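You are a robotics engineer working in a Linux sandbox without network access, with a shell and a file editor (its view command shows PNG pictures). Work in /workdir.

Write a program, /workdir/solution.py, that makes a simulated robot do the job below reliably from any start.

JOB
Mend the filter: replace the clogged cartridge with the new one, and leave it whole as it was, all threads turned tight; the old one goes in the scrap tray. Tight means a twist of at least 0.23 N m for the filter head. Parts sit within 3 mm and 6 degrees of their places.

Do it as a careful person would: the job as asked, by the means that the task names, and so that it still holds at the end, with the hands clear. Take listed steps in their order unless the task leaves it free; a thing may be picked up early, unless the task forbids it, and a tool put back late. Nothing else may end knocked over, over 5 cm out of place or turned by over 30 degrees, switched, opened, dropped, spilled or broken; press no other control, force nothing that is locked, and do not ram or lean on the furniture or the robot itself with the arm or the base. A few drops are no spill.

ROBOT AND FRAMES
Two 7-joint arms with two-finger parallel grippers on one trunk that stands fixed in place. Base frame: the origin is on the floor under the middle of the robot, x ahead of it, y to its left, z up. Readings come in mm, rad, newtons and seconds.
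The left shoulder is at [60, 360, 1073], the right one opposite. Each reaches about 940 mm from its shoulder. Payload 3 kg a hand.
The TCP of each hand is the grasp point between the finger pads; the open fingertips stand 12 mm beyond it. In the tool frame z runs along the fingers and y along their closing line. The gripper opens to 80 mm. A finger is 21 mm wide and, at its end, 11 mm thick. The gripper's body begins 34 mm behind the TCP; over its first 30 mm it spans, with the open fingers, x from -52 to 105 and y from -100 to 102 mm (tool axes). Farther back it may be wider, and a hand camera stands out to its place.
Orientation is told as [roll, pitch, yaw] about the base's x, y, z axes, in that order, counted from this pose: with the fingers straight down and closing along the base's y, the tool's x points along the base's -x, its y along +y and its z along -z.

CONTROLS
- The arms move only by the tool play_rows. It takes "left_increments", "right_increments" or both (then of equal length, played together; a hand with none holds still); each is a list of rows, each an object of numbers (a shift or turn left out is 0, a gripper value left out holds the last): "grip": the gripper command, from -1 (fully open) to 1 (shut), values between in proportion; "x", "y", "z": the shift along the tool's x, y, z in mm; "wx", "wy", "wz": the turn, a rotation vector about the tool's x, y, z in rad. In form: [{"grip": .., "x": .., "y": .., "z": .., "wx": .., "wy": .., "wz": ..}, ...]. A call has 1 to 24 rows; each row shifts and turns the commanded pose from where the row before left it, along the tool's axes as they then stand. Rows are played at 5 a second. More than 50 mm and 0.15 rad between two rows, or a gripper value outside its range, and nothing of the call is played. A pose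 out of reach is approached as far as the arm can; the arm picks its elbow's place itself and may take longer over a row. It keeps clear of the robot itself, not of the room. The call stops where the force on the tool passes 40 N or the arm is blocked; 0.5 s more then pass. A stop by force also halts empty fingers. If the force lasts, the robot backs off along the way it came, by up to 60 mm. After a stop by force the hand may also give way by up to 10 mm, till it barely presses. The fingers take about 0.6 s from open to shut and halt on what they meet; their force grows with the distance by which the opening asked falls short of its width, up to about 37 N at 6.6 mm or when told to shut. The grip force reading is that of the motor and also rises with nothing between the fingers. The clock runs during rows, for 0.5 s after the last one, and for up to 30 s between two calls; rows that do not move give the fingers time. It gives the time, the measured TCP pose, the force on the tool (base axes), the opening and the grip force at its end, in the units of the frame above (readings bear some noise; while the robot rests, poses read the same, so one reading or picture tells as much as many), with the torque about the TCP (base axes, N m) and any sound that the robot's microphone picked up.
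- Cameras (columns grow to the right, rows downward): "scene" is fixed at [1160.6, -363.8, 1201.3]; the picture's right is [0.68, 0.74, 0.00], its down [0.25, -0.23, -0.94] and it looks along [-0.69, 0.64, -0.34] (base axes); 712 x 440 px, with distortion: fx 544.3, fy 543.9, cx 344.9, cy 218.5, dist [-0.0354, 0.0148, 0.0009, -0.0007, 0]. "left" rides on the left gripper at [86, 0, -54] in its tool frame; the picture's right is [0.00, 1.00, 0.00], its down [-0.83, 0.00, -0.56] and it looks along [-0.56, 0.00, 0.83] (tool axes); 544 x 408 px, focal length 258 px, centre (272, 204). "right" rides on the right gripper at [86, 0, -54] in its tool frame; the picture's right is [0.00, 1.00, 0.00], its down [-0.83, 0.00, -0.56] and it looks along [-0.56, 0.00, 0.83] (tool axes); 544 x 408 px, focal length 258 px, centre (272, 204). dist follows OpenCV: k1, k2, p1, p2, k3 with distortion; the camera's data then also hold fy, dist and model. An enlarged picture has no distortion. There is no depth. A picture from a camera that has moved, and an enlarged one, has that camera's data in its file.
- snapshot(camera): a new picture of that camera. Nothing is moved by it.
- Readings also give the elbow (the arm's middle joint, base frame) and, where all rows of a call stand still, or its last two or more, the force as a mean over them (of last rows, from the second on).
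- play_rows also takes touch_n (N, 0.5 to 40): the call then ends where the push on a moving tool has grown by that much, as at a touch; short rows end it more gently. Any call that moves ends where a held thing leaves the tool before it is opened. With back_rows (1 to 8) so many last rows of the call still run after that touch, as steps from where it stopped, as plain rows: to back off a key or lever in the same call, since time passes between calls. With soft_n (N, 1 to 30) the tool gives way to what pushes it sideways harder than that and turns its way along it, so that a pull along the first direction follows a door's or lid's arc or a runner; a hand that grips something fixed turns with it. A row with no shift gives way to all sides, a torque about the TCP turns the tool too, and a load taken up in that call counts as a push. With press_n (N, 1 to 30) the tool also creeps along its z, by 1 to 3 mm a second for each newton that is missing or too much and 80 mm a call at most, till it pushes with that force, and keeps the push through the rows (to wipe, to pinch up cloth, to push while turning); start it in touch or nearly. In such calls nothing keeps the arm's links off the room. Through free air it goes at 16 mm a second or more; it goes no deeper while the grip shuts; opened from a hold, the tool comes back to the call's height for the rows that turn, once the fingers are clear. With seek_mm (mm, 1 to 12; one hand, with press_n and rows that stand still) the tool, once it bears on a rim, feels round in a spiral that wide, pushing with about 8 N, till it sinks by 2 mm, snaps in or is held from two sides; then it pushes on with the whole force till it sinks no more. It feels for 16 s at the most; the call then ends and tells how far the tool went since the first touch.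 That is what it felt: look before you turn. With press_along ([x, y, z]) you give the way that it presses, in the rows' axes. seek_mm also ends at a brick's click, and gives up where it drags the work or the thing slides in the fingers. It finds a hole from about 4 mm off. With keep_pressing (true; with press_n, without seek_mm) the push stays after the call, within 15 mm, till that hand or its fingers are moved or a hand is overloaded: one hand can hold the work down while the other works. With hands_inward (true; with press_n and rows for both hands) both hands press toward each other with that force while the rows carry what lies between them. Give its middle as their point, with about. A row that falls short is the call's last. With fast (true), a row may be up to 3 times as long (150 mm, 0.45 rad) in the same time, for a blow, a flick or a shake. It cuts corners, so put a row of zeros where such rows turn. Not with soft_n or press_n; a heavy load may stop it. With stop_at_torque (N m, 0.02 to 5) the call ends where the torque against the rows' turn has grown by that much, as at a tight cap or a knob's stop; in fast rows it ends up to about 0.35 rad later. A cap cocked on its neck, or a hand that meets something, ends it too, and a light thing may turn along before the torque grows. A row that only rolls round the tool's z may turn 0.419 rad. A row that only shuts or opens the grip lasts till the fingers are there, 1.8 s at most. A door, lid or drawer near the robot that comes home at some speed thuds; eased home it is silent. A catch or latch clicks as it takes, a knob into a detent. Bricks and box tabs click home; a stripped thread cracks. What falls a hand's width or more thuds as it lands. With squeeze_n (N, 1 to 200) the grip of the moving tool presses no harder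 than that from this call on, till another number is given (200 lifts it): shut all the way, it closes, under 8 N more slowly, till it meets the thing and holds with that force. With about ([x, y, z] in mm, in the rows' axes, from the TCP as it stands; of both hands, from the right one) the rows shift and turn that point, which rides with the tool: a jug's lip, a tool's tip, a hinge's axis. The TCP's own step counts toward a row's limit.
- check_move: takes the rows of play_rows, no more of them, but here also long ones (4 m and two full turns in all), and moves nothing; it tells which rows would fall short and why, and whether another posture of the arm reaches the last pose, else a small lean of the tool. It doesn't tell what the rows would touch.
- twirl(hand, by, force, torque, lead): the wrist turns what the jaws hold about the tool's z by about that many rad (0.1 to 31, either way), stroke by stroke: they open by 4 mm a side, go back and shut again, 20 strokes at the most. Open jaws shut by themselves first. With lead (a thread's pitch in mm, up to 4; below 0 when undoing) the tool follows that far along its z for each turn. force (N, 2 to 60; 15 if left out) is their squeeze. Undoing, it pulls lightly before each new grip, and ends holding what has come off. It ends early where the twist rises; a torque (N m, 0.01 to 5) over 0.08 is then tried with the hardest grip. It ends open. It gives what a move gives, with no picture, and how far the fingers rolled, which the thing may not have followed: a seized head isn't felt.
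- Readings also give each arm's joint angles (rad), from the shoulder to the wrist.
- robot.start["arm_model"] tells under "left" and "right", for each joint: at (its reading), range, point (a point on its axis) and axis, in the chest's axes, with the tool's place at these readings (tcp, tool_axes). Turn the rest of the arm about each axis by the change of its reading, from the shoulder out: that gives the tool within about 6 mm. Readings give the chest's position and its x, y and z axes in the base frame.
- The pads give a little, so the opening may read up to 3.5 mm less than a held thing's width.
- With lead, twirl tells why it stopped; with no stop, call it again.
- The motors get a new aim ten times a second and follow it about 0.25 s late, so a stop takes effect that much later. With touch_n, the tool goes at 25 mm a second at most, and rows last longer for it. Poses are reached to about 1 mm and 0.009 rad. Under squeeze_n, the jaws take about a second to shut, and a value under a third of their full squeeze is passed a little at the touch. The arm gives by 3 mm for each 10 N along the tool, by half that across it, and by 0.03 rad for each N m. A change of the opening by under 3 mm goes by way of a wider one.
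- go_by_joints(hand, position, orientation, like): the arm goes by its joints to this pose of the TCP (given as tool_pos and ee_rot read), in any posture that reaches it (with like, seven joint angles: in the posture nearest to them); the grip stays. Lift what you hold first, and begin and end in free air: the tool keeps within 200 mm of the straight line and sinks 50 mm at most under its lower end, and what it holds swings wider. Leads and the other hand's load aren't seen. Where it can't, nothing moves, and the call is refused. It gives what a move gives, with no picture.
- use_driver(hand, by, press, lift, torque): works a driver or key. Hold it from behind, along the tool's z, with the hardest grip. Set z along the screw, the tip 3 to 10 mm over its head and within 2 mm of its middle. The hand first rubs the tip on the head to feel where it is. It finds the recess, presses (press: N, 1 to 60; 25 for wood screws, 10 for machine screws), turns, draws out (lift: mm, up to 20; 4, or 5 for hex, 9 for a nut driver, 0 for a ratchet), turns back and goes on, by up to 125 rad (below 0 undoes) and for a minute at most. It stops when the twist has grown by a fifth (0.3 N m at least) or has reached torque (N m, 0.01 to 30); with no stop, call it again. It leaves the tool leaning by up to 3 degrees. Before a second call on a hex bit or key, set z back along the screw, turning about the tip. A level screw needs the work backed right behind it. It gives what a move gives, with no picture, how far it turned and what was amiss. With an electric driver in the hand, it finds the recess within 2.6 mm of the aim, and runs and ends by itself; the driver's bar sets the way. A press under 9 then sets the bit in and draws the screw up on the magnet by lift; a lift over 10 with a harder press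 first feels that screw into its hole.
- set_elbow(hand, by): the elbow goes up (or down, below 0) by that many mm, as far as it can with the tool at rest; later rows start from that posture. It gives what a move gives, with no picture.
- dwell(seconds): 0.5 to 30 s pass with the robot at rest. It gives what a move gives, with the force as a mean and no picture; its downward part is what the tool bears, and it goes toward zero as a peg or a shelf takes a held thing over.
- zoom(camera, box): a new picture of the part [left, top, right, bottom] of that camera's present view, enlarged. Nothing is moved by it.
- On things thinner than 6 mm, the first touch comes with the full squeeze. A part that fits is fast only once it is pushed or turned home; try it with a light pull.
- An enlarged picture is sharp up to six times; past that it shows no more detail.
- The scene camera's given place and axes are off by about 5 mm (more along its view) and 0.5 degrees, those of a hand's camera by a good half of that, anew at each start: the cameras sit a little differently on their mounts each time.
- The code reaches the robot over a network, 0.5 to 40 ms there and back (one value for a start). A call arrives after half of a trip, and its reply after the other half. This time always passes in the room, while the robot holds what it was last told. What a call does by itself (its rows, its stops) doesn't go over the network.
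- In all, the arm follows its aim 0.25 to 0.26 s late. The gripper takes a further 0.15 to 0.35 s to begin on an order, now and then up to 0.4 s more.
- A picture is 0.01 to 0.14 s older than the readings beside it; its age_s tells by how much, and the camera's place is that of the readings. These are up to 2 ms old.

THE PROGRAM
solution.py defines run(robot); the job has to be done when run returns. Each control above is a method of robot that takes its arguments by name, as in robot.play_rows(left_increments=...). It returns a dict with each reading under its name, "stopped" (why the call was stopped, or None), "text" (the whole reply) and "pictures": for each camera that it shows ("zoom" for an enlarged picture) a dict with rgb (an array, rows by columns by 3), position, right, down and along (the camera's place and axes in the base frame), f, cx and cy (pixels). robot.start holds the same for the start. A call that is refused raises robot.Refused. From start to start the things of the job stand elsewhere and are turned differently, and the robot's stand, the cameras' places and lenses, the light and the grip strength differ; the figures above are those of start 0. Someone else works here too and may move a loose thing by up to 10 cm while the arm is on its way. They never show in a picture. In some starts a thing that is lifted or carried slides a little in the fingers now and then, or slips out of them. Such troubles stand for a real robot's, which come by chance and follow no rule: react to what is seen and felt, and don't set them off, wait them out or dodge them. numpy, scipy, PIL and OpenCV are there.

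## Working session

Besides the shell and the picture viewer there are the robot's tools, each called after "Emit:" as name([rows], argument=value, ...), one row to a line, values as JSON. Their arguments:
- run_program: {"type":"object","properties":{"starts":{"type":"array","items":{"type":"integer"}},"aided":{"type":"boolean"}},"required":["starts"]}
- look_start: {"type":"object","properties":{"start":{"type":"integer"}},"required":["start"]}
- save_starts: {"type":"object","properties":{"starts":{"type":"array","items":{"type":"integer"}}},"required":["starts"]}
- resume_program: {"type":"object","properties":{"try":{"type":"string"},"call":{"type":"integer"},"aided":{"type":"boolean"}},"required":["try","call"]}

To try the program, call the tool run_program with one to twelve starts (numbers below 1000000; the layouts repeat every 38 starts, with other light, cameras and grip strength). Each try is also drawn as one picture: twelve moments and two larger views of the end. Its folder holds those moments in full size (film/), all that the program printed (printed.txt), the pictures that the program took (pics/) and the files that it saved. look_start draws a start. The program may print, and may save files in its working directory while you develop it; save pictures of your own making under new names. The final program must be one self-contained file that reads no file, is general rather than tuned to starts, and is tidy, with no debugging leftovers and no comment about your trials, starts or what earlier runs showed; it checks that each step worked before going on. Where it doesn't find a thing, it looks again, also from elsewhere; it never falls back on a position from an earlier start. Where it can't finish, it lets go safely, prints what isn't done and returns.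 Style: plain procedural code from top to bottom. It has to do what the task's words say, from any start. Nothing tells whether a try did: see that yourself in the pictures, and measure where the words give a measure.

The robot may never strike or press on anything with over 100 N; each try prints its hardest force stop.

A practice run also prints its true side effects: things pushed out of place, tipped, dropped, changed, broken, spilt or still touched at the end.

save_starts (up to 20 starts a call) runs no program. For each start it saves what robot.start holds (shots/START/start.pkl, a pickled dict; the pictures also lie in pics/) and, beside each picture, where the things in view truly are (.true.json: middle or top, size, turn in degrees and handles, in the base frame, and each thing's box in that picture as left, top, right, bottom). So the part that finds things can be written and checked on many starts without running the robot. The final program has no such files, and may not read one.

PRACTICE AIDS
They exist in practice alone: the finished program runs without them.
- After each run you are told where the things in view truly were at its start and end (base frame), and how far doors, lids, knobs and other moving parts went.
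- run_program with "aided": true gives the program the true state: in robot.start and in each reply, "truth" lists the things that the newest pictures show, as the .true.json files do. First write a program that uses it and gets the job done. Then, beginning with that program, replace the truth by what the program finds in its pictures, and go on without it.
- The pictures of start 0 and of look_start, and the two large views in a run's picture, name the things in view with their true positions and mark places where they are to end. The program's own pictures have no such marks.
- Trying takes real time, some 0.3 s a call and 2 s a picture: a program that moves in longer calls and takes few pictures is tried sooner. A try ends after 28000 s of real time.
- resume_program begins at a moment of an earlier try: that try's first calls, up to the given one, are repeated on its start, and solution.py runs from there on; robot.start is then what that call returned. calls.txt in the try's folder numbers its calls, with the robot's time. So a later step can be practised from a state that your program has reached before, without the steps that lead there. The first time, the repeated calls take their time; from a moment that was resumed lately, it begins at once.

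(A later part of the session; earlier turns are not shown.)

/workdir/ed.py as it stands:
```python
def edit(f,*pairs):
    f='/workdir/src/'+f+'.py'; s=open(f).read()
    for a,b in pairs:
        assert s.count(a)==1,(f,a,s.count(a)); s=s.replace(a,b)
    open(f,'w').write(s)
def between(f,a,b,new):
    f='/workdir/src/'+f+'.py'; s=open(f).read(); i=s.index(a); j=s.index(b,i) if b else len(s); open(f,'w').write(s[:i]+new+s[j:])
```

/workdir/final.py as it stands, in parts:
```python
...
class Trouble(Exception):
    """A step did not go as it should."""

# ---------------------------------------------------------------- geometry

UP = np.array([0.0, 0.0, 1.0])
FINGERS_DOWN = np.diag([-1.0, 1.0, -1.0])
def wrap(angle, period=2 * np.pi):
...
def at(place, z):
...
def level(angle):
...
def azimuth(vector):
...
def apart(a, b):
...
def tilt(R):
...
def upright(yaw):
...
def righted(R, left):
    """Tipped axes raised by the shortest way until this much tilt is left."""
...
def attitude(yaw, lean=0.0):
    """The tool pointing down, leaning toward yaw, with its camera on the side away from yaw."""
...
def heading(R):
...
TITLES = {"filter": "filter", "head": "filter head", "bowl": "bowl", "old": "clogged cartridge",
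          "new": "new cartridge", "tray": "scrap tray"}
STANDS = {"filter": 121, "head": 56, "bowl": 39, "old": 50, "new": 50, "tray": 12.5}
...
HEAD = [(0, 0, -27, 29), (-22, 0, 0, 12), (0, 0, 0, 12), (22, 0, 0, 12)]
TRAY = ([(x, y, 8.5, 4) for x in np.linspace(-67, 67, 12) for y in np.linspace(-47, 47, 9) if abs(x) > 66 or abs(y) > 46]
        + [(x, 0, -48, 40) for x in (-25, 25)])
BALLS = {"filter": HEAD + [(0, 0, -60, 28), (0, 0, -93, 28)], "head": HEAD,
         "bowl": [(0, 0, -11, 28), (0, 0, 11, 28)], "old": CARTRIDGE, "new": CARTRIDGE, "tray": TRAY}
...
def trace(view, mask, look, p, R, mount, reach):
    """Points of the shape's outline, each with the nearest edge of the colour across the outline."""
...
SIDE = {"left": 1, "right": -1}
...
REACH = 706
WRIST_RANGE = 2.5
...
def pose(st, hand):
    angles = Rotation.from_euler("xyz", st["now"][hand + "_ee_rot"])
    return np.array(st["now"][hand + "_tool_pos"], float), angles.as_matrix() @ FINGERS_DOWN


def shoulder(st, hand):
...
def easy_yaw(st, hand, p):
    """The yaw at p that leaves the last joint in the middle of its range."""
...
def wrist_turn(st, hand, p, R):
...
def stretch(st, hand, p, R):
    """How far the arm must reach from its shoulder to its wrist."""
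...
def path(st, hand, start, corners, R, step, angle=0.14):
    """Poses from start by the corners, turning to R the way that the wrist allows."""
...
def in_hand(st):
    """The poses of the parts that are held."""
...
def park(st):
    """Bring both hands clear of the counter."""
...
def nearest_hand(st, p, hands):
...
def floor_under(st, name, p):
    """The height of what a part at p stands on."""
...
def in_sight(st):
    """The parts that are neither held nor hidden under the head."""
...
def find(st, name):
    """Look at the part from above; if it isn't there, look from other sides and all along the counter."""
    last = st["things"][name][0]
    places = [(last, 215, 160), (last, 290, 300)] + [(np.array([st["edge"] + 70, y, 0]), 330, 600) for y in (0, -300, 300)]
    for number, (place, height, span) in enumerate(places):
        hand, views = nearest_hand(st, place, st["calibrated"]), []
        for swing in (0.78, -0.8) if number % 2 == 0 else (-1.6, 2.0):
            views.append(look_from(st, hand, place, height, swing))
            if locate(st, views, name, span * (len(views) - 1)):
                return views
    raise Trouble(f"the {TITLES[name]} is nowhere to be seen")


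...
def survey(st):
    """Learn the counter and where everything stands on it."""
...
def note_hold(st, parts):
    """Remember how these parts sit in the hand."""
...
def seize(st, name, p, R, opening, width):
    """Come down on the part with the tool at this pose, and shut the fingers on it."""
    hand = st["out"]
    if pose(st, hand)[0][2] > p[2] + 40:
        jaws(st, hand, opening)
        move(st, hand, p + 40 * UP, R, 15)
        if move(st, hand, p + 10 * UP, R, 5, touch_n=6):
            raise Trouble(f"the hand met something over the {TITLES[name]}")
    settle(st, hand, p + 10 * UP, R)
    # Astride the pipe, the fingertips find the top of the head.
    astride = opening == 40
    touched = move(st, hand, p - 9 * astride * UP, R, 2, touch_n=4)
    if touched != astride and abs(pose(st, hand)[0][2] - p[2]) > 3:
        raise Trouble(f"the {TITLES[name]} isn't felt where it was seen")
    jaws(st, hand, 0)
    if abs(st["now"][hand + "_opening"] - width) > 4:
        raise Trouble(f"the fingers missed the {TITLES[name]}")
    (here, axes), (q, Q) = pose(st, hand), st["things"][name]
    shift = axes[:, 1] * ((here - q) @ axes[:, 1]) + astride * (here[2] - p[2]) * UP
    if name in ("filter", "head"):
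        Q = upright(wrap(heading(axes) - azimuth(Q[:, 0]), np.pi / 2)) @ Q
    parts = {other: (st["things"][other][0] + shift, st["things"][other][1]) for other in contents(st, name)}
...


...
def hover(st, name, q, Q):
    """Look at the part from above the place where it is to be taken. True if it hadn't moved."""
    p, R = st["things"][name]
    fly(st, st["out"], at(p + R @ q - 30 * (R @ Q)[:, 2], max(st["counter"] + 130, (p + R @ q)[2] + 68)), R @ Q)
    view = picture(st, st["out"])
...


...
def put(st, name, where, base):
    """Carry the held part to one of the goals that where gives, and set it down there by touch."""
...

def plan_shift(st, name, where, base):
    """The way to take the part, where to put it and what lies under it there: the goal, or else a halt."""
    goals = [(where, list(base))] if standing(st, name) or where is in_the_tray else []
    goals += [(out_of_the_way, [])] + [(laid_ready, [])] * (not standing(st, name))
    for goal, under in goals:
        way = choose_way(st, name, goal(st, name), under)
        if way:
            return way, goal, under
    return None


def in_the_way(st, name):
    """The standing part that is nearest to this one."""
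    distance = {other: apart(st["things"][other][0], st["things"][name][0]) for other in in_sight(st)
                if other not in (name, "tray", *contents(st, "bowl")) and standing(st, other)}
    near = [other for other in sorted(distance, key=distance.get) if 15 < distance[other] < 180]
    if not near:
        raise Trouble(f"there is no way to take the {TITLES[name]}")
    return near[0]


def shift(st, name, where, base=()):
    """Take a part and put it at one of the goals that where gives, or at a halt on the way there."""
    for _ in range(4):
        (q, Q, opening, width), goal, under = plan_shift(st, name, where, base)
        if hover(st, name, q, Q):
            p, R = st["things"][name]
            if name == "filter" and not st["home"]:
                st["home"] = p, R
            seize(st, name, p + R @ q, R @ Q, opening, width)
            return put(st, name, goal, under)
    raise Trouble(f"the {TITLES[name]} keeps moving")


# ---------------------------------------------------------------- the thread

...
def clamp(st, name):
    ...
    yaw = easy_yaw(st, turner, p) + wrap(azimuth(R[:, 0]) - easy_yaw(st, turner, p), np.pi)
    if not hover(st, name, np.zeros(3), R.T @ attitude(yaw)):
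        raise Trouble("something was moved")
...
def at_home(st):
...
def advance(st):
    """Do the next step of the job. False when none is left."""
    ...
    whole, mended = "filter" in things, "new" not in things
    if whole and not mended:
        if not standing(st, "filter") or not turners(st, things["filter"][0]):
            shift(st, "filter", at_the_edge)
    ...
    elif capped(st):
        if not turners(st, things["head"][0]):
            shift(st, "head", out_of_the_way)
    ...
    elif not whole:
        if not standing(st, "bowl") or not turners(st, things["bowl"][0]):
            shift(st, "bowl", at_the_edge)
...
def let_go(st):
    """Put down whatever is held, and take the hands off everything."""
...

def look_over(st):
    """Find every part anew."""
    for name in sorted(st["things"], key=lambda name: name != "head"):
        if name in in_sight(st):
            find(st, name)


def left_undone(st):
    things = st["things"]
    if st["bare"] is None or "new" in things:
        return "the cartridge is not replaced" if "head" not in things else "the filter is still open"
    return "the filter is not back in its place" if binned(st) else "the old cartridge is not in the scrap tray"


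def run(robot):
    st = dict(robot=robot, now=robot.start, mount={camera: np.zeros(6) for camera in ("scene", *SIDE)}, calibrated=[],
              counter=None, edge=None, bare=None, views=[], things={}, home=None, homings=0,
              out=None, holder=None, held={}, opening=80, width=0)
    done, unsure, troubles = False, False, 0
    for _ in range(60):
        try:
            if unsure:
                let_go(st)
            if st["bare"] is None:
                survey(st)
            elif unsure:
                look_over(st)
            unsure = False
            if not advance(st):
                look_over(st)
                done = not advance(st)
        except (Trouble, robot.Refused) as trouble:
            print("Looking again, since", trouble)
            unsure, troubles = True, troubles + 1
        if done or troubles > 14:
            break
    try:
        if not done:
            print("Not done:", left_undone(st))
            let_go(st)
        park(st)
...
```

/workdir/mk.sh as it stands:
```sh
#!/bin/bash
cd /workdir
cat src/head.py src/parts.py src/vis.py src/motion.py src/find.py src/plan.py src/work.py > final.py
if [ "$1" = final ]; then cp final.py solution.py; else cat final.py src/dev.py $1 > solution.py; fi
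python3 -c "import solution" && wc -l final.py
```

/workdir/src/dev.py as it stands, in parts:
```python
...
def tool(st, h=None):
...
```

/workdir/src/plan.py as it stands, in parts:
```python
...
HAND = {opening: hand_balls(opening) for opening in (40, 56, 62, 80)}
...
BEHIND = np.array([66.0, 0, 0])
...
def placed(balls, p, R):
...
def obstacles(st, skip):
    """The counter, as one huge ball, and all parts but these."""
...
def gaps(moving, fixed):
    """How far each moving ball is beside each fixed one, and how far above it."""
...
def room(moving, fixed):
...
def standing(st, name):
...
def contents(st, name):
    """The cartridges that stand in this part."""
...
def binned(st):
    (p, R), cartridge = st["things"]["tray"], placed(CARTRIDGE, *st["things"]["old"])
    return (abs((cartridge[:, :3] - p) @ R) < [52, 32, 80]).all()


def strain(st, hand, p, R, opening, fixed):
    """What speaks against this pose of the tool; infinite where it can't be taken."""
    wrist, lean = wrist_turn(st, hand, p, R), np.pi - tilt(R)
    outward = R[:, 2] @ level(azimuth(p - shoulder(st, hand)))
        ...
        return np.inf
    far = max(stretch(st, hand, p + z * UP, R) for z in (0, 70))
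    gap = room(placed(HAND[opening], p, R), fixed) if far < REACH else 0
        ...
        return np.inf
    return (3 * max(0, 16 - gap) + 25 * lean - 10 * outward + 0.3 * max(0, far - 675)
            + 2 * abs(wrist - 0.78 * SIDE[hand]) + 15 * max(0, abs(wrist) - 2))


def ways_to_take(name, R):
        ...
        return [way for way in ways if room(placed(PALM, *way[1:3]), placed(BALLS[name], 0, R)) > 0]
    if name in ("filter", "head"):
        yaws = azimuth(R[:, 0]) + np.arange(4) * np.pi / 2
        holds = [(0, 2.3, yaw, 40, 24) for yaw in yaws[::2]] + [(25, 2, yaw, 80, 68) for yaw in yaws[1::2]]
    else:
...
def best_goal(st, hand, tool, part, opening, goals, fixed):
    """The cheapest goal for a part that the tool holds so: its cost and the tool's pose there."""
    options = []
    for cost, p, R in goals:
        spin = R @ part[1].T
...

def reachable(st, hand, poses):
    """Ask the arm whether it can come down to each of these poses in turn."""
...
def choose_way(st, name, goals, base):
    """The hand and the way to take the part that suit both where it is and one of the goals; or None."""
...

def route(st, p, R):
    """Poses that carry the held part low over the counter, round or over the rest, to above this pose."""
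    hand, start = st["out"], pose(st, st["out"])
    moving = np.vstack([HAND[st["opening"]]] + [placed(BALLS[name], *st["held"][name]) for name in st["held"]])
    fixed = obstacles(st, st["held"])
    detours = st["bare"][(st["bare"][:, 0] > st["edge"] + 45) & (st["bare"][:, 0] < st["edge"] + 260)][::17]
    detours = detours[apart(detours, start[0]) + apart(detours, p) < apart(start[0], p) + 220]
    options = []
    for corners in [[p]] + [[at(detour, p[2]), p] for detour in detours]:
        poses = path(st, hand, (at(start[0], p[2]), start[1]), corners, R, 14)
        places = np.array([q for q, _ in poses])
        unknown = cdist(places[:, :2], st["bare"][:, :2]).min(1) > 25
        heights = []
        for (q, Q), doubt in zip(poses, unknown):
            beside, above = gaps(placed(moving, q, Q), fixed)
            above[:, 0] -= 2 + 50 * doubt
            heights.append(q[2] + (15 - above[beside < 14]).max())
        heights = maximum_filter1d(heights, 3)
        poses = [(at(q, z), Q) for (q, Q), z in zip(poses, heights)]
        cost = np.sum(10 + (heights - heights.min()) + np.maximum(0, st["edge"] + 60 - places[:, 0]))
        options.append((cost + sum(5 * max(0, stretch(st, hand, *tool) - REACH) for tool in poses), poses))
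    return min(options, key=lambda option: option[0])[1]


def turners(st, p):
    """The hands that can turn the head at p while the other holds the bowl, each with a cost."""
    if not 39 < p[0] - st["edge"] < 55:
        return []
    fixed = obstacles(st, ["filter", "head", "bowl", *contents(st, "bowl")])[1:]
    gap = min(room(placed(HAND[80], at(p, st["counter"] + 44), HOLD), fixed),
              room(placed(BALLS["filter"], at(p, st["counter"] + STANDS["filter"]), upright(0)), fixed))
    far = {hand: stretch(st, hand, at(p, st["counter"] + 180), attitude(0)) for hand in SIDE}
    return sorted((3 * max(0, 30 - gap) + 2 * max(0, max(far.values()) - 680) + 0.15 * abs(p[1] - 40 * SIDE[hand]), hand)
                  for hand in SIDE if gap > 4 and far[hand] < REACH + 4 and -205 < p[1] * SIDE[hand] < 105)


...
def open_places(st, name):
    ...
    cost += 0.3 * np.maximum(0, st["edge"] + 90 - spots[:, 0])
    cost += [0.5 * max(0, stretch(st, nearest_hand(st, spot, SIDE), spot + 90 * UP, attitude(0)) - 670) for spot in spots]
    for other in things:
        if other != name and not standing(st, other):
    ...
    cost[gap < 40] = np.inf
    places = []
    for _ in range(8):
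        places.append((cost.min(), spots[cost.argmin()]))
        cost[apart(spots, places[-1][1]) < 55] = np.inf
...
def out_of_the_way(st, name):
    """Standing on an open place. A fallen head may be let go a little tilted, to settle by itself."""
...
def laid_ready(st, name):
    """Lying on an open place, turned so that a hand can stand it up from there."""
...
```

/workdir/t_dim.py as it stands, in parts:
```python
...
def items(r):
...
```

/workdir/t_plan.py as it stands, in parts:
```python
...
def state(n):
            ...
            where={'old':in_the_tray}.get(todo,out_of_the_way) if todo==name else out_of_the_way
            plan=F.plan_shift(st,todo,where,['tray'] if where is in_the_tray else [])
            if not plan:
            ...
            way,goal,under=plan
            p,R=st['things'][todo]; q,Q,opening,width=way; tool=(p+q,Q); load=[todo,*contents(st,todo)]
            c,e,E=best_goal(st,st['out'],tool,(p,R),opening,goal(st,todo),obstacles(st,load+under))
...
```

```bash
cd /workdir && sleep 30; cat /tmp/a.txt | sed 's/np.float64//g; s/array//g'
```

```text
0 ['clear', 'clear', 'NONE'] 583.0 {'tray': (([710., -15.]), (0.0), (0.0)), 'bowl': (([710.,  69.]), (0.3), (-0.0))} 8.3
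6 ['laid', 'laid', 'laid', 'laid', 'laid', 'laid', 'laid', 'LOOP'] 533.0 {'tray': (([643.,  61.]), (0.0), (0.0)), 'bowl': (([ 763., -110.]), (-0.5), (-0.0))} 7.2
11 ['clear', 'NONE'] 683.0 {'tray': (([759.,  67.]), (0.0), (0.0)), 'bowl': (([723., -17.]), (0.4), (-0.0))} 3.8
13 ['laid', 'laid', 'laid', 'laid', 'laid', 'laid', 'laid', 'LOOP'] 633.0 {'tray': (([ 832., -115.]), (0.0), (0.0)), 'bowl': (([ 803., -340.]), (-0.8), (-0.0))} 6.4
18 ['laid', 'laid', 'laid', 'laid', 'laid', 'laid', 'laid', 'LOOP'] 583.0 {'tray': (([ 710., -165.]), (0.0), (0.0)), 'bowl': (([783., 100.]), (-2.8), (-0.0))} 4.9
23 ['laid', 'laid', 'laid', 'laid', 'laid', 'laid', 'laid', 'LOOP'] 583.0 {'tray': (([682.,  53.]), (0.0), (0.0)), 'bowl': (([773., -90.]), (-0.5), (-0.0))} 5.0
26 ['laid', 'laid', 'laid', 'laid', 'laid', 'laid', 'laid', 'LOOP'] 583.0 {'tray': (([765., -29.]), (0.0), (0.0)), 'bowl': (([ 803., -270.]), (-0.7), (-0.0))} 5.1
29 ['laid', 'laid', 'laid', 'laid', 'laid', 'laid', 'laid', 'LOOP'] 483.0 {'tray': (([ 630., -148.]), (0.0), (0.0)), 'bowl': (([683., 170.]), (-2.7), (-0.0))} 6.0
30 ['clear', 'laid', 'laid', 'laid', 'laid', 'laid', 'LOOP'] 633.0 {'tray': (([760., -65.]), (0.0), (0.0)), 'bowl': (([773., 100.]), (0.5), (-0.0))} 3.9
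34 ['clear', 'clear', 'laid', 'laid', 'laid', 'LOOP'] 683.0 {'tray': (([ 810., -215.]), (0.0), (0.0)), 'bowl': (([773., 100.]), (0.5), (0.0))} 5.4
bowl [('laid out_', 14), ('out_', 9), ('laid laid laid laid laid laid laid LOOP', 6), ('clear out_', 2), ('clear laid out_', 2), ('clear clear NONE', 1), ('clear clear out_', 1), ('clear NONE', 1), ('clear laid laid laid laid laid LOOP', 1), ('clear clear laid laid laid LOOP', 1)]
```

```bash
cd /workdir && python3 - <<'E'
from ed import *
edit('plan',('''    places = []
    for _ in range(8):
        places''','''    places = []
    while cost.min() < np.inf and len(places) < (8 if standing(st, name) else 32):
        places'''))
between('plan','    options = []\n    for cost, p, R in goals:','def reachable','''    best = np.inf, None, None
    for cost, p, R in goals:
        if cost < best[0]:
            spin = R @ part[1].T
            q, Q = p + spin @ (tool[0] - part[0]), spin @ tool[1]
            cost += strain(st, hand, q, Q, opening, fixed) + 0.02 * apart(q, tool[0]) + 3 * abs(3 - np.trace(spin)) ** 0.5
            best = min(best, (cost, q, Q), key=lambda option: option[0])
    return best


''')
between('plan','    wrist, lean = wrist_turn(st, hand, p, R), np.pi - tilt(R)','    far = max(stretch','''    lean = np.pi - tilt(R)
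    if lean > 1.5 or abs(R[2, 1]) > 0.3:
        return np.inf
    wrist, outward = wrist_turn(st, hand, p, R), R[:, 2] @ level(azimuth(p - shoulder(st, hand)))
    if abs(wrist) > (WRIST_RANGE if lean < 0.95 else 1.2) or outward > min(0.75, apart(p, shoulder(st, hand)) / 1000):
        return np.inf
''')
edit('plan',('- 10 * outward +','+ 10 * (1 - outward) +'))
E
./mk.sh; (timeout 560 python3 -u t_plan.py bowl 1 v > /tmp/a.txt &) ; timeout 560 python3 -u t_plan.py head 1 v > /tmp/b.txt; sleep 10; cat /tmp/a.txt /tmp/b.txt | sed 's/np.float64//g; s/array//g'
```

```text
1330 final.py
0 ['clear', 'clear', 'NONE'] 583.0 {'tray': (([710., -15.]), (0.0), (0.0)), 'bowl': (([710.,  69.]), (0.3), (-0.0))} 5.9
11 ['clear', 'NONE'] 683.0 {'tray': (([759.,  67.]), (0.0), (0.0)), 'bowl': (([723., -17.]), (0.4), (-0.0))} 3.0
13 ['laid', 'laid', 'laid', 'laid', 'laid', 'laid', 'laid', 'LOOP'] 633.0 {'tray': (([ 832., -115.]), (0.0), (0.0)), 'bowl': (([ 803., -340.]), (-0.8), (-0.0))} 6.8
18 ['laid', 'laid', 'laid', 'laid', 'laid', 'laid', 'laid', 'LOOP'] 583.0 {'tray': (([ 710., -165.]), (0.0), (0.0)), 'bowl': (([783., 100.]), (-2.8), (-0.0))} 6.6
23 ['laid', 'laid', 'laid', 'laid', 'laid', 'laid', 'laid', 'LOOP'] 583.0 {'tray': (([682.,  53.]), (0.0), (0.0)), 'bowl': (([773., -90.]), (-0.5), (-0.0))} 7.1
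26 ['laid', 'laid', 'laid', 'laid', 'laid', 'laid', 'laid', 'LOOP'] 583.0 {'tray': (([765., -29.]), (0.0), (0.0)), 'bowl': (([ 803., -270.]), (-0.7), (-0.0))} 8.5
29 ['laid', 'laid', 'laid', 'laid', 'laid', 'laid', 'laid', 'LOOP'] 483.0 {'tray': (([ 630., -148.]), (0.0), (0.0)), 'bowl': (([683., 170.]), (-2.7), (-0.0))} 9.6
30 ['clear', 'laid', 'laid', 'laid', 'laid', 'laid', 'LOOP'] 633.0 {'tray': (([760., -65.]), (0.0), (0.0)), 'bowl': (([773., 100.]), (0.5), (-0.0))} 5.2
34 ['clear', 'clear', 'laid', 'laid', 'laid', 'LOOP'] 683.0 {'tray': (([ 810., -215.]), (0.0), (0.0)), 'bowl': (([773., 100.]), (0.5), (0.0))} 5.8
bowl [('laid out_', 12), ('out_', 12), ('laid laid laid laid laid laid laid LOOP', 5), ('clear out_', 2), ('clear laid out_', 2), ('clear clear NONE', 1), ('clear clear out_', 1), ('clear NONE', 1), ('clear laid laid laid laid laid LOOP', 1), ('clear clear laid laid laid LOOP', 1)]
7 ['clear', 'clear', 'clear', 'NONE'] 633.0 {'tray': (([760., -65.]), (0.0), (0.0)), 'head': (([787.,  29.]), (-3.0), (-0.1))} 7.6
12 ['clear', 'clear', 'NONE'] 533.0 {'tray': (([744., 139.]), (0.0), (0.0)), 'head': (([611., 110.]), (-2.3), (-0.1))} 5.2
27 ['clear', 'clear', 'clear', 'laid', 'LOOP'] 583.0 {'tray': (([710., -15.]), (0.0), (0.0)), 'head': (([813., 400.]), (0.9), (1.0))} 8.6
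33 ['laid', 'laid', 'laid', 'laid', 'laid', 'laid', 'laid', 'LOOP'] 583.0 {'tray': (([647.,  80.]), (0.0), (0.0)), 'head': (([783., -90.]), (-0.5), (1.0))} 7.6
34 ['clear', 'clear', 'NONE'] 683.0 {'tray': (([ 810., -215.]), (0.0), (0.0)), 'head': (([844., -37.]), (1.2), (1.0))} 3.6
head [('laid out_', 14), ('out_', 11), ('clear laid out_', 6), ('clear clear NONE', 2), ('clear clear clear NONE', 1), ('clear out_', 1), ('clear clear clear laid LOOP', 1), ('clear clear out_', 1), ('laid laid laid laid laid laid laid LOOP', 1)]
```

```bash
cd /workdir && python3 - <<'E'
from ed import *
between('plan','def laid_ready','def in_the_tray','''def laid_ready(st, name):
    """Lying on an open place with its foot away from the robot, so that a hand can stand it up from there."""
    p, R = st["things"][name]
    height = 29 if tilt(R) > 2 else p[2] - floor_under(st, name, p)
    axes = upright(-azimuth(-R[:, 2])) @ righted(R, np.pi / 2)
    return [(cost, spot + height * UP, upright(azimuth(spot - shoulder(st, nearest_hand(st, spot, SIDE))) + yaw) @ axes)
            for cost, spot in open_places(st, name) for yaw in (0, -0.4, 0.4, -0.8, 0.8)]


''')
E
./mk.sh; (timeout 560 python3 -u t_plan.py bowl 1 v > /tmp/a.txt; timeout 260 python3 -u t_plan.py filter 1 v >> /tmp/a.txt ) & timeout 280 python3 -u t_plan.py head 1 v > /tmp/b.txt; timeout 200 python3 -u t_plan.py new 1 v >> /tmp/b.txt; wait; cat /tmp/a.txt /tmp/b.txt | sed 's/np.float64//g; s/array//g'
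```

```text
1331 final.py
0 ['clear', 'clear', 'NONE'] 583.0 {'tray': (([710., -15.]), (0.0), (0.0)), 'bowl': (([710.,  69.]), (0.3), (-0.0))} 6.3
11 ['clear', 'NONE'] 683.0 {'tray': (([759.,  67.]), (0.0), (0.0)), 'bowl': (([723., -17.]), (0.4), (-0.0))} 3.0
18 ['laid', 'laid', 'laid', 'laid', 'laid', 'laid', 'laid', 'LOOP'] 583.0 {'tray': (([ 710., -165.]), (0.0), (0.0)), 'bowl': (([783., 100.]), (-2.7), (-0.0))} 6.7
29 ['laid', 'laid', 'laid', 'laid', 'laid', 'laid', 'laid', 'LOOP'] 483.0 {'tray': (([ 630., -148.]), (0.0), (0.0)), 'bowl': (([683., 170.]), (-2.6), (-0.0))} 9.1
bowl [('laid out_', 15), ('out_', 12), ('clear laid out_', 3), ('clear out_', 2), ('laid laid laid laid laid laid laid LOOP', 2), ('clear clear NONE', 1), ('clear clear out_', 1), ('clear NONE', 1), ('clear clear laid out_', 1)]
11 ['clear', 'NONE'] 683.0 {'tray': (([759.,  67.]), (0.0), (0.0)), 'filter': (([881., -42.]), (-0.2), (-0.0))} 0.9
20 ['NONE'] 533.0 {'tray': (([652.,   1.]), (0.0), (0.0)), 'filter': (([825., -14.]), (-1.9), (1.0))} 0.3
30 ['clear', 'NONE'] 633.0 {'tray': (([760., -65.]), (0.0), (0.0)), 'filter': (([798.,  97.]), (3.0), (1.0))} 3.2
34 ['clear', 'NONE'] 683.0 {'tray': (([ 810., -215.]), (0.0), (0.0)), 'filter': (([805.,  -3.]), (2.5), (1.0))} 2.9
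filter [('out_', 20), ('laid out_', 13), ('clear NONE', 3), ('clear out_', 1), ('NONE', 1)]
7 ['clear', 'clear', 'clear', 'NONE'] 633.0 {'tray': (([760., -65.]), (0.0), (0.0)), 'head': (([787.,  29.]), (-3.0), (-0.1))} 7.7
11 ['clear', 'clear', 'clear', 'NONE'] 683.0 {'tray': (([759.,  67.]), (0.0), (0.0)), 'head': (([799., -88.]), (-1.2), (-0.0))} 6.0
12 ['clear', 'clear', 'NONE'] 533.0 {'tray': (([744., 139.]), (0.0), (0.0)), 'head': (([611., 110.]), (-2.3), (-0.1))} 5.0
27 ['clear', 'clear', 'clear', 'laid', 'LOOP'] 583.0 {'tray': (([710., -15.]), (0.0), (0.0)), 'head': (([753., 400.]), (-2.3), (1.0))} 8.7
34 ['clear', 'clear', 'NONE'] 683.0 {'tray': (([ 810., -215.]), (0.0), (0.0)), 'head': (([844., -37.]), (1.2), (1.0))} 3.8
head [('laid out_', 15), ('out_', 11), ('clear laid out_', 5), ('clear clear clear NONE', 2), ('clear clear NONE', 2), ('clear out_', 1), ('clear clear clear laid LOOP', 1), ('clear clear out_', 1)]
11 ['clear', 'clear', 'NONE'] 683.0 {'tray': (([759.,  67.]), (0.0), (0.0)), 'new': (([ 879., -109.]), (-1.5), (-0.0))} 1.9
new [('out_', 22), ('laid out_', 8), ('clear out_', 4), ('clear laid out_', 1), ('clear clear NONE', 1), ('clear clear laid out_', 1), ('clear clear out_', 1)]
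```

```bash
cd /workdir && python3 - <<'E'
from ed import *
edit('head',('''

# ---------------------------------------------------------------- geometry''','''

class Lost(Trouble):
    """A part is nowhere to be seen."""


# ---------------------------------------------------------------- geometry'''))
edit('find',('raise Trouble(f"the {TITLES[name]} is nowhere','raise Lost(f"the {TITLES[name]} is nowhere'))
between('plan','def route','def turners','''def route(st, p, R):
    """Poses that carry the held part low over the counter, round or over the rest, to above this pose.

    Near the edge, a part that is high up moves straight in or out, so that it could only fall inward.
    """
    hand, start = st["out"], pose(st, st["out"])
    moving = np.vstack([HAND[st["opening"]]] + [placed(BALLS[name], *st["held"][name]) for name in st["held"]])
    fixed = obstacles(st, st["held"])
    detours = st["bare"][(st["bare"][:, 0] > st["edge"] + 45) & (st["bare"][:, 0] < st["edge"] + 260)][::17]
    detours = detours[apart(detours, start[0]) + apart(detours, p) < apart(start[0], p) + 220]
    ways = [[]] + [[detour] for detour in detours]
    if "bowl" in st["things"] and apart(st["things"]["bowl"][0], start[0]) < 20:
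        ways += [[start[0] + BEHIND, *way] for way in ways]
    elif "bowl" in st["things"] and apart(st["things"]["bowl"][0], p) < 20:
        ways += [[*way, p + BEHIND] for way in ways]
    options = []
    for way in ways:
        poses = path(st, hand, (at(start[0], p[2]), start[1]), [at(corner, p[2]) for corner in [*way, p]], R, 14)
        places = np.array([q for q, _ in poses])
        unknown = cdist(places[:, :2], st["bare"][:, :2]).min(1) > 25
        lifts, lowest = [], []
        for (q, Q), doubt in zip(poses, unknown):
            beside, above = gaps(placed(moving, q, Q), fixed)
            lowest.append(15 - above[:, 0].min())
            above[:, 0] -= 2 + 50 * doubt
            lifts.append((15 - above[beside < 14]).max())
        lifts = maximum_filter1d(lifts, 3)
        poses = [(q + lift * UP, Q) for (q, Q), lift in zip(poses, lifts)]
        along_edge = abs(np.gradient(places[:, 1])) / 7 * (places[:, 0] < st["edge"] + 110)
        cost = np.sum(10 + (lifts - lowest) * (1 + along_edge) + np.maximum(0, st["edge"] + 60 - places[:, 0]))
        options.append((cost + sum(5 * max(0, stretch(st, hand, *tool) - REACH) for tool in poses), poses))
    return min(options, key=lambda option: option[0])[1]


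''')
edit('plan',('''    return sorted((3 * max(0, 30 - gap) + 2 * max(0, max(far.values()) - 680) + 0.15 * abs(p[1] - 40 * SIDE[hand]), hand)
''','''    behind = room(placed(HEAD, at(p + BEHIND, st["counter"] + STANDS["head"]), upright(0)), fixed)
    cost = 3 * max(0, 30 - gap) + 0.5 * max(0, 20 - behind) + 2 * max(0, max(far.values()) - 680)
    return sorted((cost + 0.15 * abs(p[1] - 40 * SIDE[hand]), hand)
'''),('''    (p, R), cartridge = st["things"]["tray"], placed''','''    if "old" not in st["things"]:
        return False
    (p, R), cartridge = st["things"]["tray"], placed'''))
edit('work',('''    astride = opening == 40
''','''    astride = opening == 40 and standing(st, name)
'''),('''    if name in ("filter", "head"):
        Q = upright(wrap(heading(axes) - azimuth(Q[:, 0]), np.pi / 2)) @ Q
''','''    if name in ("filter", "head") or not standing(st, name):
        Q = upright(wrap(heading(axes) - azimuth(Q[:, 0 if standing(st, name) else 2]), np.pi / 2)) @ Q
'''),
('''at(p + R @ q - 30 * (R @ Q)[:, 2], max(st["counter"] + 130, (p + R @ q)[2] + 68)), R @ Q)''','''at(p + q - 30 * Q[:, 2], max(st["counter"] + 130, (p + q)[2] + 68)), Q)'''),
('np.zeros(3), R.T @ attitude(yaw)','np.zeros(3), attitude(yaw)'))
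between('work','def plan_shift','# ---------------------------------------------------------------- the thread','''def plan_shift(st, name, where, base):
    """The part to move next, the way to take it, where to put it and what lies under it there.

    That is this part to its goal if it can be done, else to a halt, else a neighbour out of its way.
    """
    things = st["things"]
    moves = [(name, where, list(base))] if standing(st, name) or where is in_the_tray else []
    moves += [(name, out_of_the_way, [])] * (where is not out_of_the_way or not moves)
    moves += [(name, laid_ready, [])] * (not standing(st, name))
    distance = {other: apart(things[other][0], things[name][0]) for other in in_sight(st)
                if other != "tray" and other not in contents(st, "bowl") and standing(st, other)}
    moves += [(other, out_of_the_way, []) for other in sorted(distance, key=distance.get) if 15 < distance[other] < 180]
    for part, goal, under in moves:
        way = choose_way(st, part, goal(st, part), under)
        if way:
            return part, way, goal, under
    raise Trouble(f"there is no way to take the {TITLES[name]}")


def shift(st, name, where, base=()):
    """Take a part and put it at one of the goals that where gives, or do what brings that nearer."""
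    for _ in range(4):
        part, (q, Q, opening, width), goal, under = plan_shift(st, name, where, base)
        planned = st["things"][part][1]
        if hover(st, part, q, Q):
            p, R = st["things"][part]
            if part == "filter" and not st["home"]:
                st["home"] = p, R
            spin = upright(Rotation.from_matrix(R @ planned.T).as_rotvec()[2])
            seize(st, part, p + spin @ q, spin @ Q, opening, width)
            return put(st, part, goal, under)
    raise Trouble(f"the {TITLES[name]} keeps moving")


''')
edit('work',('''    if whole and not mended:
        if not standing(st, "filter") or not turners''','''    fallen = [name for name in things if name != "old" and not standing(st, name)]
    if fallen:
        shift(st, fallen[0], out_of_the_way)
    elif whole and not mended:
        if not turners'''),('if not standing(st, "bowl") or not turners','if not turners'))
between('work','def look_over',None,'''def look_over(st):
    """Find every part anew. If the clogged cartridge is gone, the filter can still be mended."""
    for name in sorted(st["things"], key=lambda name: name != "head"):
        try:
            if name in in_sight(st):
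                find(st, name)
        except Lost:
            if name != "old":
                raise
            del st["things"]["old"]


def left_undone(st):
    things = st["things"]
    if st["bare"] is None or "filter" in things and "new" in things:
        return ["the cartridge is not replaced"]
    checks = {"the clogged cartridge is not in the scrap tray": binned(st),
              "the filter is not screwed shut on the new cartridge": "filter" in things,
              "the filter is not back in its place": "filter" in things and at_home(st)}
    return [text for text, done in checks.items() if not done]


def run(robot):
    st = dict(robot=robot, now=robot.start, mount={camera: np.zeros(6) for camera in ("scene", *SIDE)}, calibrated=[],
              counter=None, edge=None, bare=None, views=[], things={}, home=None, homings=0,
              out=None, holder=None, held={}, opening=80, width=0)
    troubles = 0
    for _ in range(70):
        try:
            if troubles:
                let_go(st)
            if st["bare"] is None:
                survey(st)
            elif troubles:
                look_over(st)
            if not advance(st):
                look_over(st)
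                if not advance(st):
                    break
            troubles = 0
        except (Trouble, robot.Refused) as trouble:
            print("Trouble:", trouble)
            troubles += 1
            if troubles > 7:
                break
    for text in left_undone(st):
        print("Not done:", text)
    try:
        if troubles:
            let_go(st)
        park(st)
    except (Trouble, robot.Refused) as trouble:
        print("The hands are not parked:", trouble)
''')
s=open('t_plan.py').read()
a=s.index("            plan=F.plan_shift"); b=s.index("            p,R=st['things'][todo]")
s=s[:a]+'''            try: todo,way,goal,under=F.plan_shift(st,todo,where,['tray'] if where is in_the_tray else [])
            except Trouble: steps.append('NONE'); break
'''+s[b:]
open('t_plan.py','w').write(s)
E
./mk.sh; timeout 500 python3 -u t_plan.py old 1 v | sed 's/np.float64//g; s/array//g'
```

```text
1362 final.py
20 ['clear', 'clear', 'clear', 'NONE'] 533.0 {'tray': (([652.,   1.]), (0.0), (0.0)), 'old': (([647.,  83.]), (-3.0), (-0.0))} 5.4
25 ['clear', 'clear', 'NONE'] 633.0 {'tray': (([766.,  -8.]), (0.0), (0.0)), 'old': (([ 817., -102.]), (0.3), (-0.0))} 4.3
26 ['clear', 'clear', 'NONE'] 583.0 {'tray': (([765., -29.]), (0.0), (0.0)), 'old': (([ 778., -106.]), (-3.1), (-0.0))} 2.7
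old [('in_t', 18), ('clear in_t', 11), ('clear clear NONE', 2), ('laid out_', 1), ('clear laid in_t', 1), ('clear clear in_t', 1), ('clear out_', 1), ('clear clear clear NONE', 1), ('clear laid out_', 1), ('out_', 1)]
```

```bash
cd /workdir && cat > t_route.py <<'E'
from t_plan import *
ims=[]; COL=dict(filter=(0,0,0),head=(0,140,255),old=(0,90,90),new=(0,170,0),tray=(0,0,200),bowl=(255,100,0))
def setpose(st,h,p,R): st['now']=dict(st['now'],**{h+'_tool_pos':p,h+'_ee_rot':Rotation.from_matrix(R@FINGERS_DOWN).as_euler('xyz')})
def px(st,p): return (int(200-p[1]*.45),int(190-(p[0]-st['edge'])*.45))
def do(st,im,name,where,base):
    part,way,goal,under=F.plan_shift(st,name,where,base); p,R=st['things'][part]; q,Q,opening,width=way
    setpose(st,st['out'],p+q,Q); st['opening']=opening; note_hold(st,{part:(p,R)})
    c,e,E=best_goal(st,st['out'],(p+q,Q),(p,R),opening,goal(st,part),obstacles(st,[part]+under))
    t=time.time(); r=route(st,e,E); t=time.time()-t
    low=min(z[0][2] for z in r)
    for a,b in zip(r,r[1:]): cv2.line(im,px(st,a[0]),px(st,b[0]),COL[part],1+2*int(min(a[0][2],b[0][2])-780-{'head':58,'filter':123}.get(part,89)>60))
    setpose(st,st['out'],e,E); st['things'].update(in_hand(st)); st['held']={}
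    cv2.circle(im,px(st,e),9,COL[part],1)
    return f"{part}:{goal.__name__[:7]}:{st['out'][0]}{np.pi-tilt(E):.1f}:{len(r)}:{t:.1f}s"
for n in range(int(sys.argv[1]),int(sys.argv[2])):
    st=state(n); im=np.full((200,400,3),255,np.uint8); cv2.line(im,(0,190),(400,190),(0,0,0)); T=st['things']; out=[]
    for b in placed(TRAY,*T['tray'])[:-2]: cv2.circle(im,px(st,b),1,COL['tray'])
    cv2.circle(im,px(st,T['new'][0]),9,COL['new'],-1); cv2.circle(im,px(st,T['filter'][0]),12,(150,150,150),-1)
    if not turners(st,T['filter'][0]): out.append(do(st,im,'filter',at_the_edge,[]))
    p,R=T.pop('filter'); T.update(head=(p+[0,0,30],R),bowl=(at(p,819),R),old=(at(p,835),R))
    st['out']=h=turners(st,p)[0][1]; Q=attitude(easy_yaw(st,h,p)+1.57); T['head']=T['head'][0],upright(heading(Q)); setpose(st,h,T['head'][0]+[0,0,2],Q); st['opening']=40; note_hold(st,{'head':T['head']})
    c,e,E=best_goal(st,h,pose(st,h),T['head'],40,out_of_the_way(st,'head'),obstacles(st,['head'])); r=route(st,e,E)
    for a,b in zip(r,r[1:]): cv2.line(im,px(st,a[0]),px(st,b[0]),(200,0,200),1+2*int(min(a[0][2],b[0][2])>898))
    setpose(st,h,e,E); T.update(in_hand(st)); st['held']={}; cv2.circle(im,px(st,e),13,COL['head'],-1)
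    out+= [do(st,im,'old',in_the_tray,['tray']),do(st,im,'new',in_the_bowl,['bowl']),do(st,im,'head',on_the_bowl,['bowl','new'])]
    print(n,*out); cv2.putText(im,str(n),(3,14),0,.5,(0,0,255),1); ims.append(im)
while len(ims)%4: ims.append(ims[0]*0)
cv2.imwrite(f'v/r{sys.argv[1]}.png',np.vstack([np.hstack(ims[i:i+4]) for i in range(0,len(ims),4)]))
E
python3 t_route.py 0 20 > /tmp/a.txt & python3 t_route.py 20 38 > /tmp/b.txt; wait; cat /tmp/a.txt /tmp/b.txt
```

```text
0 filter:at_the_:l0.0:13:0.3s old:in_the_:r0.0:16:0.7s new:in_the_:l0.0:23:1.1s head:on_the_:l0.3:35:1.3s
1 filter:at_the_:l0.0:12:0.3s old:in_the_:r0.0:19:0.9s new:in_the_:l0.5:18:0.9s head:on_the_:l0.0:14:0.3s
2 filter:at_the_:l0.0:7:0.2s old:in_the_:r0.0:19:0.8s new:in_the_:r0.0:16:0.8s head:on_the_:r0.0:19:0.5s
3 filter:at_the_:l0.0:10:0.2s old:in_the_:l0.0:20:1.1s new:in_the_:l0.0:12:0.6s head:on_the_:l0.0:16:0.5s
4 filter:at_the_:l0.0:24:0.6s old:in_the_:r0.0:23:0.7s new:in_the_:l0.0:37:2.0s head:on_the_:r0.0:17:0.5s
5 filter:at_the_:l0.0:7:0.1s old:in_the_:r0.0:16:0.7s new:in_the_:l0.2:19:0.9s head:on_the_:l0.0:15:0.5s
6 filter:at_the_:l0.0:39:0.9s old:in_the_:r0.0:18:1.0s new:in_the_:l0.0:35:2.2s head:on_the_:r0.0:21:0.7s
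7 filter:at_the_:l0.0:18:0.5s old:in_the_:r0.0:13:0.6s new:in_the_:l0.0:13:0.3s head:on_the_:l0.0:17:0.9sTraceback (most recent call last):
  File "/workdir/t_route.py", line 22, in <module>
    c,e,E=best_goal(st,h,pose(st,h),T['head'],40,out_of_the_way(st,'head'),obstacles(st,['head'])); r=route(st,e,E)
                                                                                                      ~~~~~^^^^^^^^
  File "/workdir/final.py", line 797, in route
    detours = detours[apart(detours, start[0]) + apart(detours, p) < apart(start[0], p) + 220]
                                                 ~~~~~^^^^^^^^^^^^
  File "/workdir/final.py", line 51, in apart
    return np.linalg.norm((a - b)[..., :2], axis=-1)
                           ~~^~~
TypeError: unsupported operand type(s) for -: 'float' and 'NoneType'
Traceback (most recent call last):
  File "/workdir/t_route.py", line 22, in <module>
    c,e,E=best_goal(st,h,pose(st,h),T['head'],40,out_of_the_way(st,'head'),obstacles(st,['head'])); r=route(st,e,E)
                                                                                                      ~~~~~^^^^^^^^
  File "/workdir/final.py", line 797, in route
    detours = detours[apart(detours, start[0]) + apart(detours, p) < apart(start[0], p) + 220]
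                                                 ~~~~~^^^^^^^^^^^^
  File "/workdir/final.py", line 51, in apart
    return np.linalg.norm((a - b)[..., :2], axis=-1)
                           ~~^~~
TypeError: unsupported operand type(s) for -: 'float' and 'NoneType'
```

View /workdir/v/r0.png

```text
The path /workdir/v/r0.png does not exist. Please provide a valid path.
```

```bash
cd /workdir && python3 - <<'E'
from ed import *
edit('plan',('''    cost += [0.5 * max(0, stretch(st, nearest_hand(st, spot, SIDE), spot + 90 * UP, attitude(0)) - 670) for spot in spots]
''','''    hands = [st["out"]] if st["held"] else SIDE
    far = np.min([[stretch(st, hand, spot + 90 * UP, attitude(0)) for spot in spots] for hand in hands], 0)
    cost += 0.5 * np.maximum(0, far - 670) + 2 * np.maximum(0, far - REACH)
'''))
E
./mk.sh; python3 t_route.py 0 20 > /tmp/a.txt & python3 t_route.py 20 38 > /tmp/b.txt; wait; cat /tmp/a.txt /tmp/b.txt
```

```text
1364 final.py
0 filter:at_the_:l0.0:13:0.3s old:in_the_:r0.0:16:0.7s new:in_the_:l0.0:23:1.2s head:on_the_:l0.3:35:1.6s
1 filter:at_the_:l0.0:12:0.3s old:in_the_:r0.0:19:0.9s new:in_the_:l0.5:18:0.9s head:on_the_:l0.0:14:0.3s
2 filter:at_the_:l0.0:7:0.2s old:in_the_:r0.0:19:0.8s new:in_the_:r0.0:16:0.8s head:on_the_:r0.0:19:0.5s
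3 filter:at_the_:l0.0:10:0.2s old:in_the_:l0.0:20:0.9s new:in_the_:l0.0:12:0.6s head:on_the_:l0.0:16:0.5s
4 filter:at_the_:l0.0:24:0.6s old:in_the_:r0.0:23:0.7s new:in_the_:l0.0:37:1.8s head:on_the_:r0.0:17:0.5s
5 filter:at_the_:l0.0:7:0.1s old:in_the_:r0.0:16:0.6s new:in_the_:l0.2:19:0.9s head:on_the_:l0.0:15:0.4s
6 filter:at_the_:l0.0:39:0.6s old:in_the_:r0.0:18:0.6s new:in_the_:l0.0:35:1.5s head:on_the_:r0.0:21:0.5s
7 filter:at_the_:l0.0:18:0.4s old:in_the_:r0.0:13:0.5s new:in_the_:l0.0:13:0.2s head:on_the_:l0.0:17:0.8s
8 filter:at_the_:l0.0:7:0.1s old:in_the_:r0.0:23:0.9s new:in_the_:r0.0:15:0.3s head:on_the_:l0.0:14:0.7s
9 filter:at_the_:l0.0:12:0.3s old:in_the_:r0.0:17:0.8s new:in_the_:l0.5:19:1.0s head:on_the_:l0.0:14:0.3s
10 filter:at_the_:r0.0:6:0.1s old:in_the_:r0.0:24:1.4s new:in_the_:r0.8:16:0.8s head:on_the_:l0.0:14:0.3s
11 filter:at_the_:l0.2:28:0.7s old:in_the_:r0.2:21:0.6s new:in_the_:l0.8:20:1.1s head:on_the_:r0.0:20:0.5s
12 filter:at_the_:l0.0:18:0.4s old:in_the_:l0.0:16:0.8s new:in_the_:l0.0:31:1.5s head:on_the_:l0.0:17:0.4s
13 filter:at_the_:r0.0:5:0.1s old:in_the_:r0.2:15:0.8s new:in_the_:l0.0:16:0.8s head:on_the_:r0.0:19:0.8s
14 filter:at_the_:l0.0:8:0.2s old:in_the_:l0.0:16:0.8s new:in_the_:l0.2:14:1.2s head:on_the_:l0.0:14:0.5s
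15 filter:at_the_:l0.0:4:0.1s old:in_the_:r0.0:21:1.1s new:in_the_:r0.0:15:0.7s head:on_the_:l0.0:11:0.6s
16 filter:at_the_:l0.0:22:0.7s old:in_the_:l0.0:18:1.0s new:in_the_:l0.0:36:1.9s head:on_the_:l0.0:14:0.5s
17 filter:at_the_:r0.0:8:0.1s old:in_the_:l0.0:16:0.6s new:in_the_:l0.0:18:1.0s head:on_the_:l0.0:14:0.4s
18 filter:at_the_:l0.0:9:0.2s old:in_the_:r0.0:27:1.4s new:in_the_:r0.0:15:0.4s head:on_the_:r0.0:18:0.9s
19 filter:at_the_:l0.0:15:0.3s old:in_the_:r0.0:16:0.7s new:in_the_:l0.0:20:0.8s head:on_the_:r0.0:37:1.4s
20 filter:at_the_:l0.3:19:0.5s old:in_the_:r0.0:17:0.8s new:in_the_:l0.0:14:0.6s head:on_the_:l0.0:32:1.5s
21 filter:at_the_:l0.0:14:0.4s old:in_the_:r0.0:16:0.7s new:in_the_:r0.0:14:0.5s head:on_the_:r0.0:12:0.6s
22 filter:at_the_:l0.0:7:0.1s old:in_the_:r0.2:16:0.7s new:in_the_:l0.5:18:0.9s head:on_the_:l0.0:14:0.4s
23 filter:at_the_:l0.0:33:0.7s old:in_the_:l0.0:21:0.6s new:in_the_:l0.2:25:1.3s head:on_the_:l0.0:39:1.4s
24 filter:at_the_:l0.0:25:0.6s old:in_the_:r0.0:14:0.8s new:in_the_:r0.0:22:0.5s head:on_the_:r0.0:21:0.5s
25 filter:at_the_:l0.2:29:0.8s old:in_the_:l0.2:14:0.6s new:in_the_:l0.2:24:0.9s head:on_the_:l0.3:29:1.7s
26 filter:at_the_:l0.0:20:0.3s old:in_the_:r0.0:11:0.6s new:in_the_:r0.0:16:0.5s head:on_the_:r0.0:16:0.6s
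27 filter:at_the_:l0.0:11:0.3s old:in_the_:r0.0:16:0.7s new:in_the_:l0.0:13:0.6s head:on_the_:r0.0:37:1.6s
28 filter:at_the_:l0.0:13:0.4s old:in_the_:r0.0:15:0.6s new:in_the_:l0.0:12:0.3s head:on_the_:l0.0:16:0.8s
29 filter:at_the_:l0.0:10:0.2s old:in_the_:r0.0:15:0.7s new:in_the_:r0.0:21:0.5s head:on_the_:r0.0:15:0.5s
30 filter:at_the_:l0.0:10:0.2s old:in_the_:r0.0:16:0.6s new:in_the_:l0.0:18:0.6s head:on_the_:l0.0:13:0.7s
31 filter:at_the_:l0.0:10:0.2s old:in_the_:l0.0:34:1.0s new:in_the_:l0.0:12:0.4s head:on_the_:l0.0:16:0.5s
32 filter:at_the_:l0.0:6:0.1s old:in_the_:l0.0:20:0.8s new:in_the_:l0.2:16:0.8s head:on_the_:l0.2:35:1.5s
33 filter:at_the_:l0.0:42:0.8s old:in_the_:l0.0:25:0.7s new:in_the_:l0.0:22:1.2s head:on_the_:l0.0:34:1.8s
34 filter:at_the_:r0.0:4:0.1s old:in_the_:r0.0:17:0.8s new:in_the_:r0.3:13:0.5s head:on_the_:r0.0:27:1.5s
35 filter:at_the_:l0.2:12:0.4s old:in_the_:r0.0:16:0.9s new:in_the_:l0.2:23:1.1s head:on_the_:l0.0:19:0.5s
36 filter:at_the_:l0.0:21:0.6s old:in_the_:l0.0:20:0.6s new:in_the_:l0.0:33:2.0s head:on_the_:l0.0:24:1.2s
37 filter:at_the_:l0.2:14:0.4s old:in_the_:r0.0:16:0.6s new:in_the_:l0.2:19:1.0s head:on_the_:l0.0:15:0.4s
```

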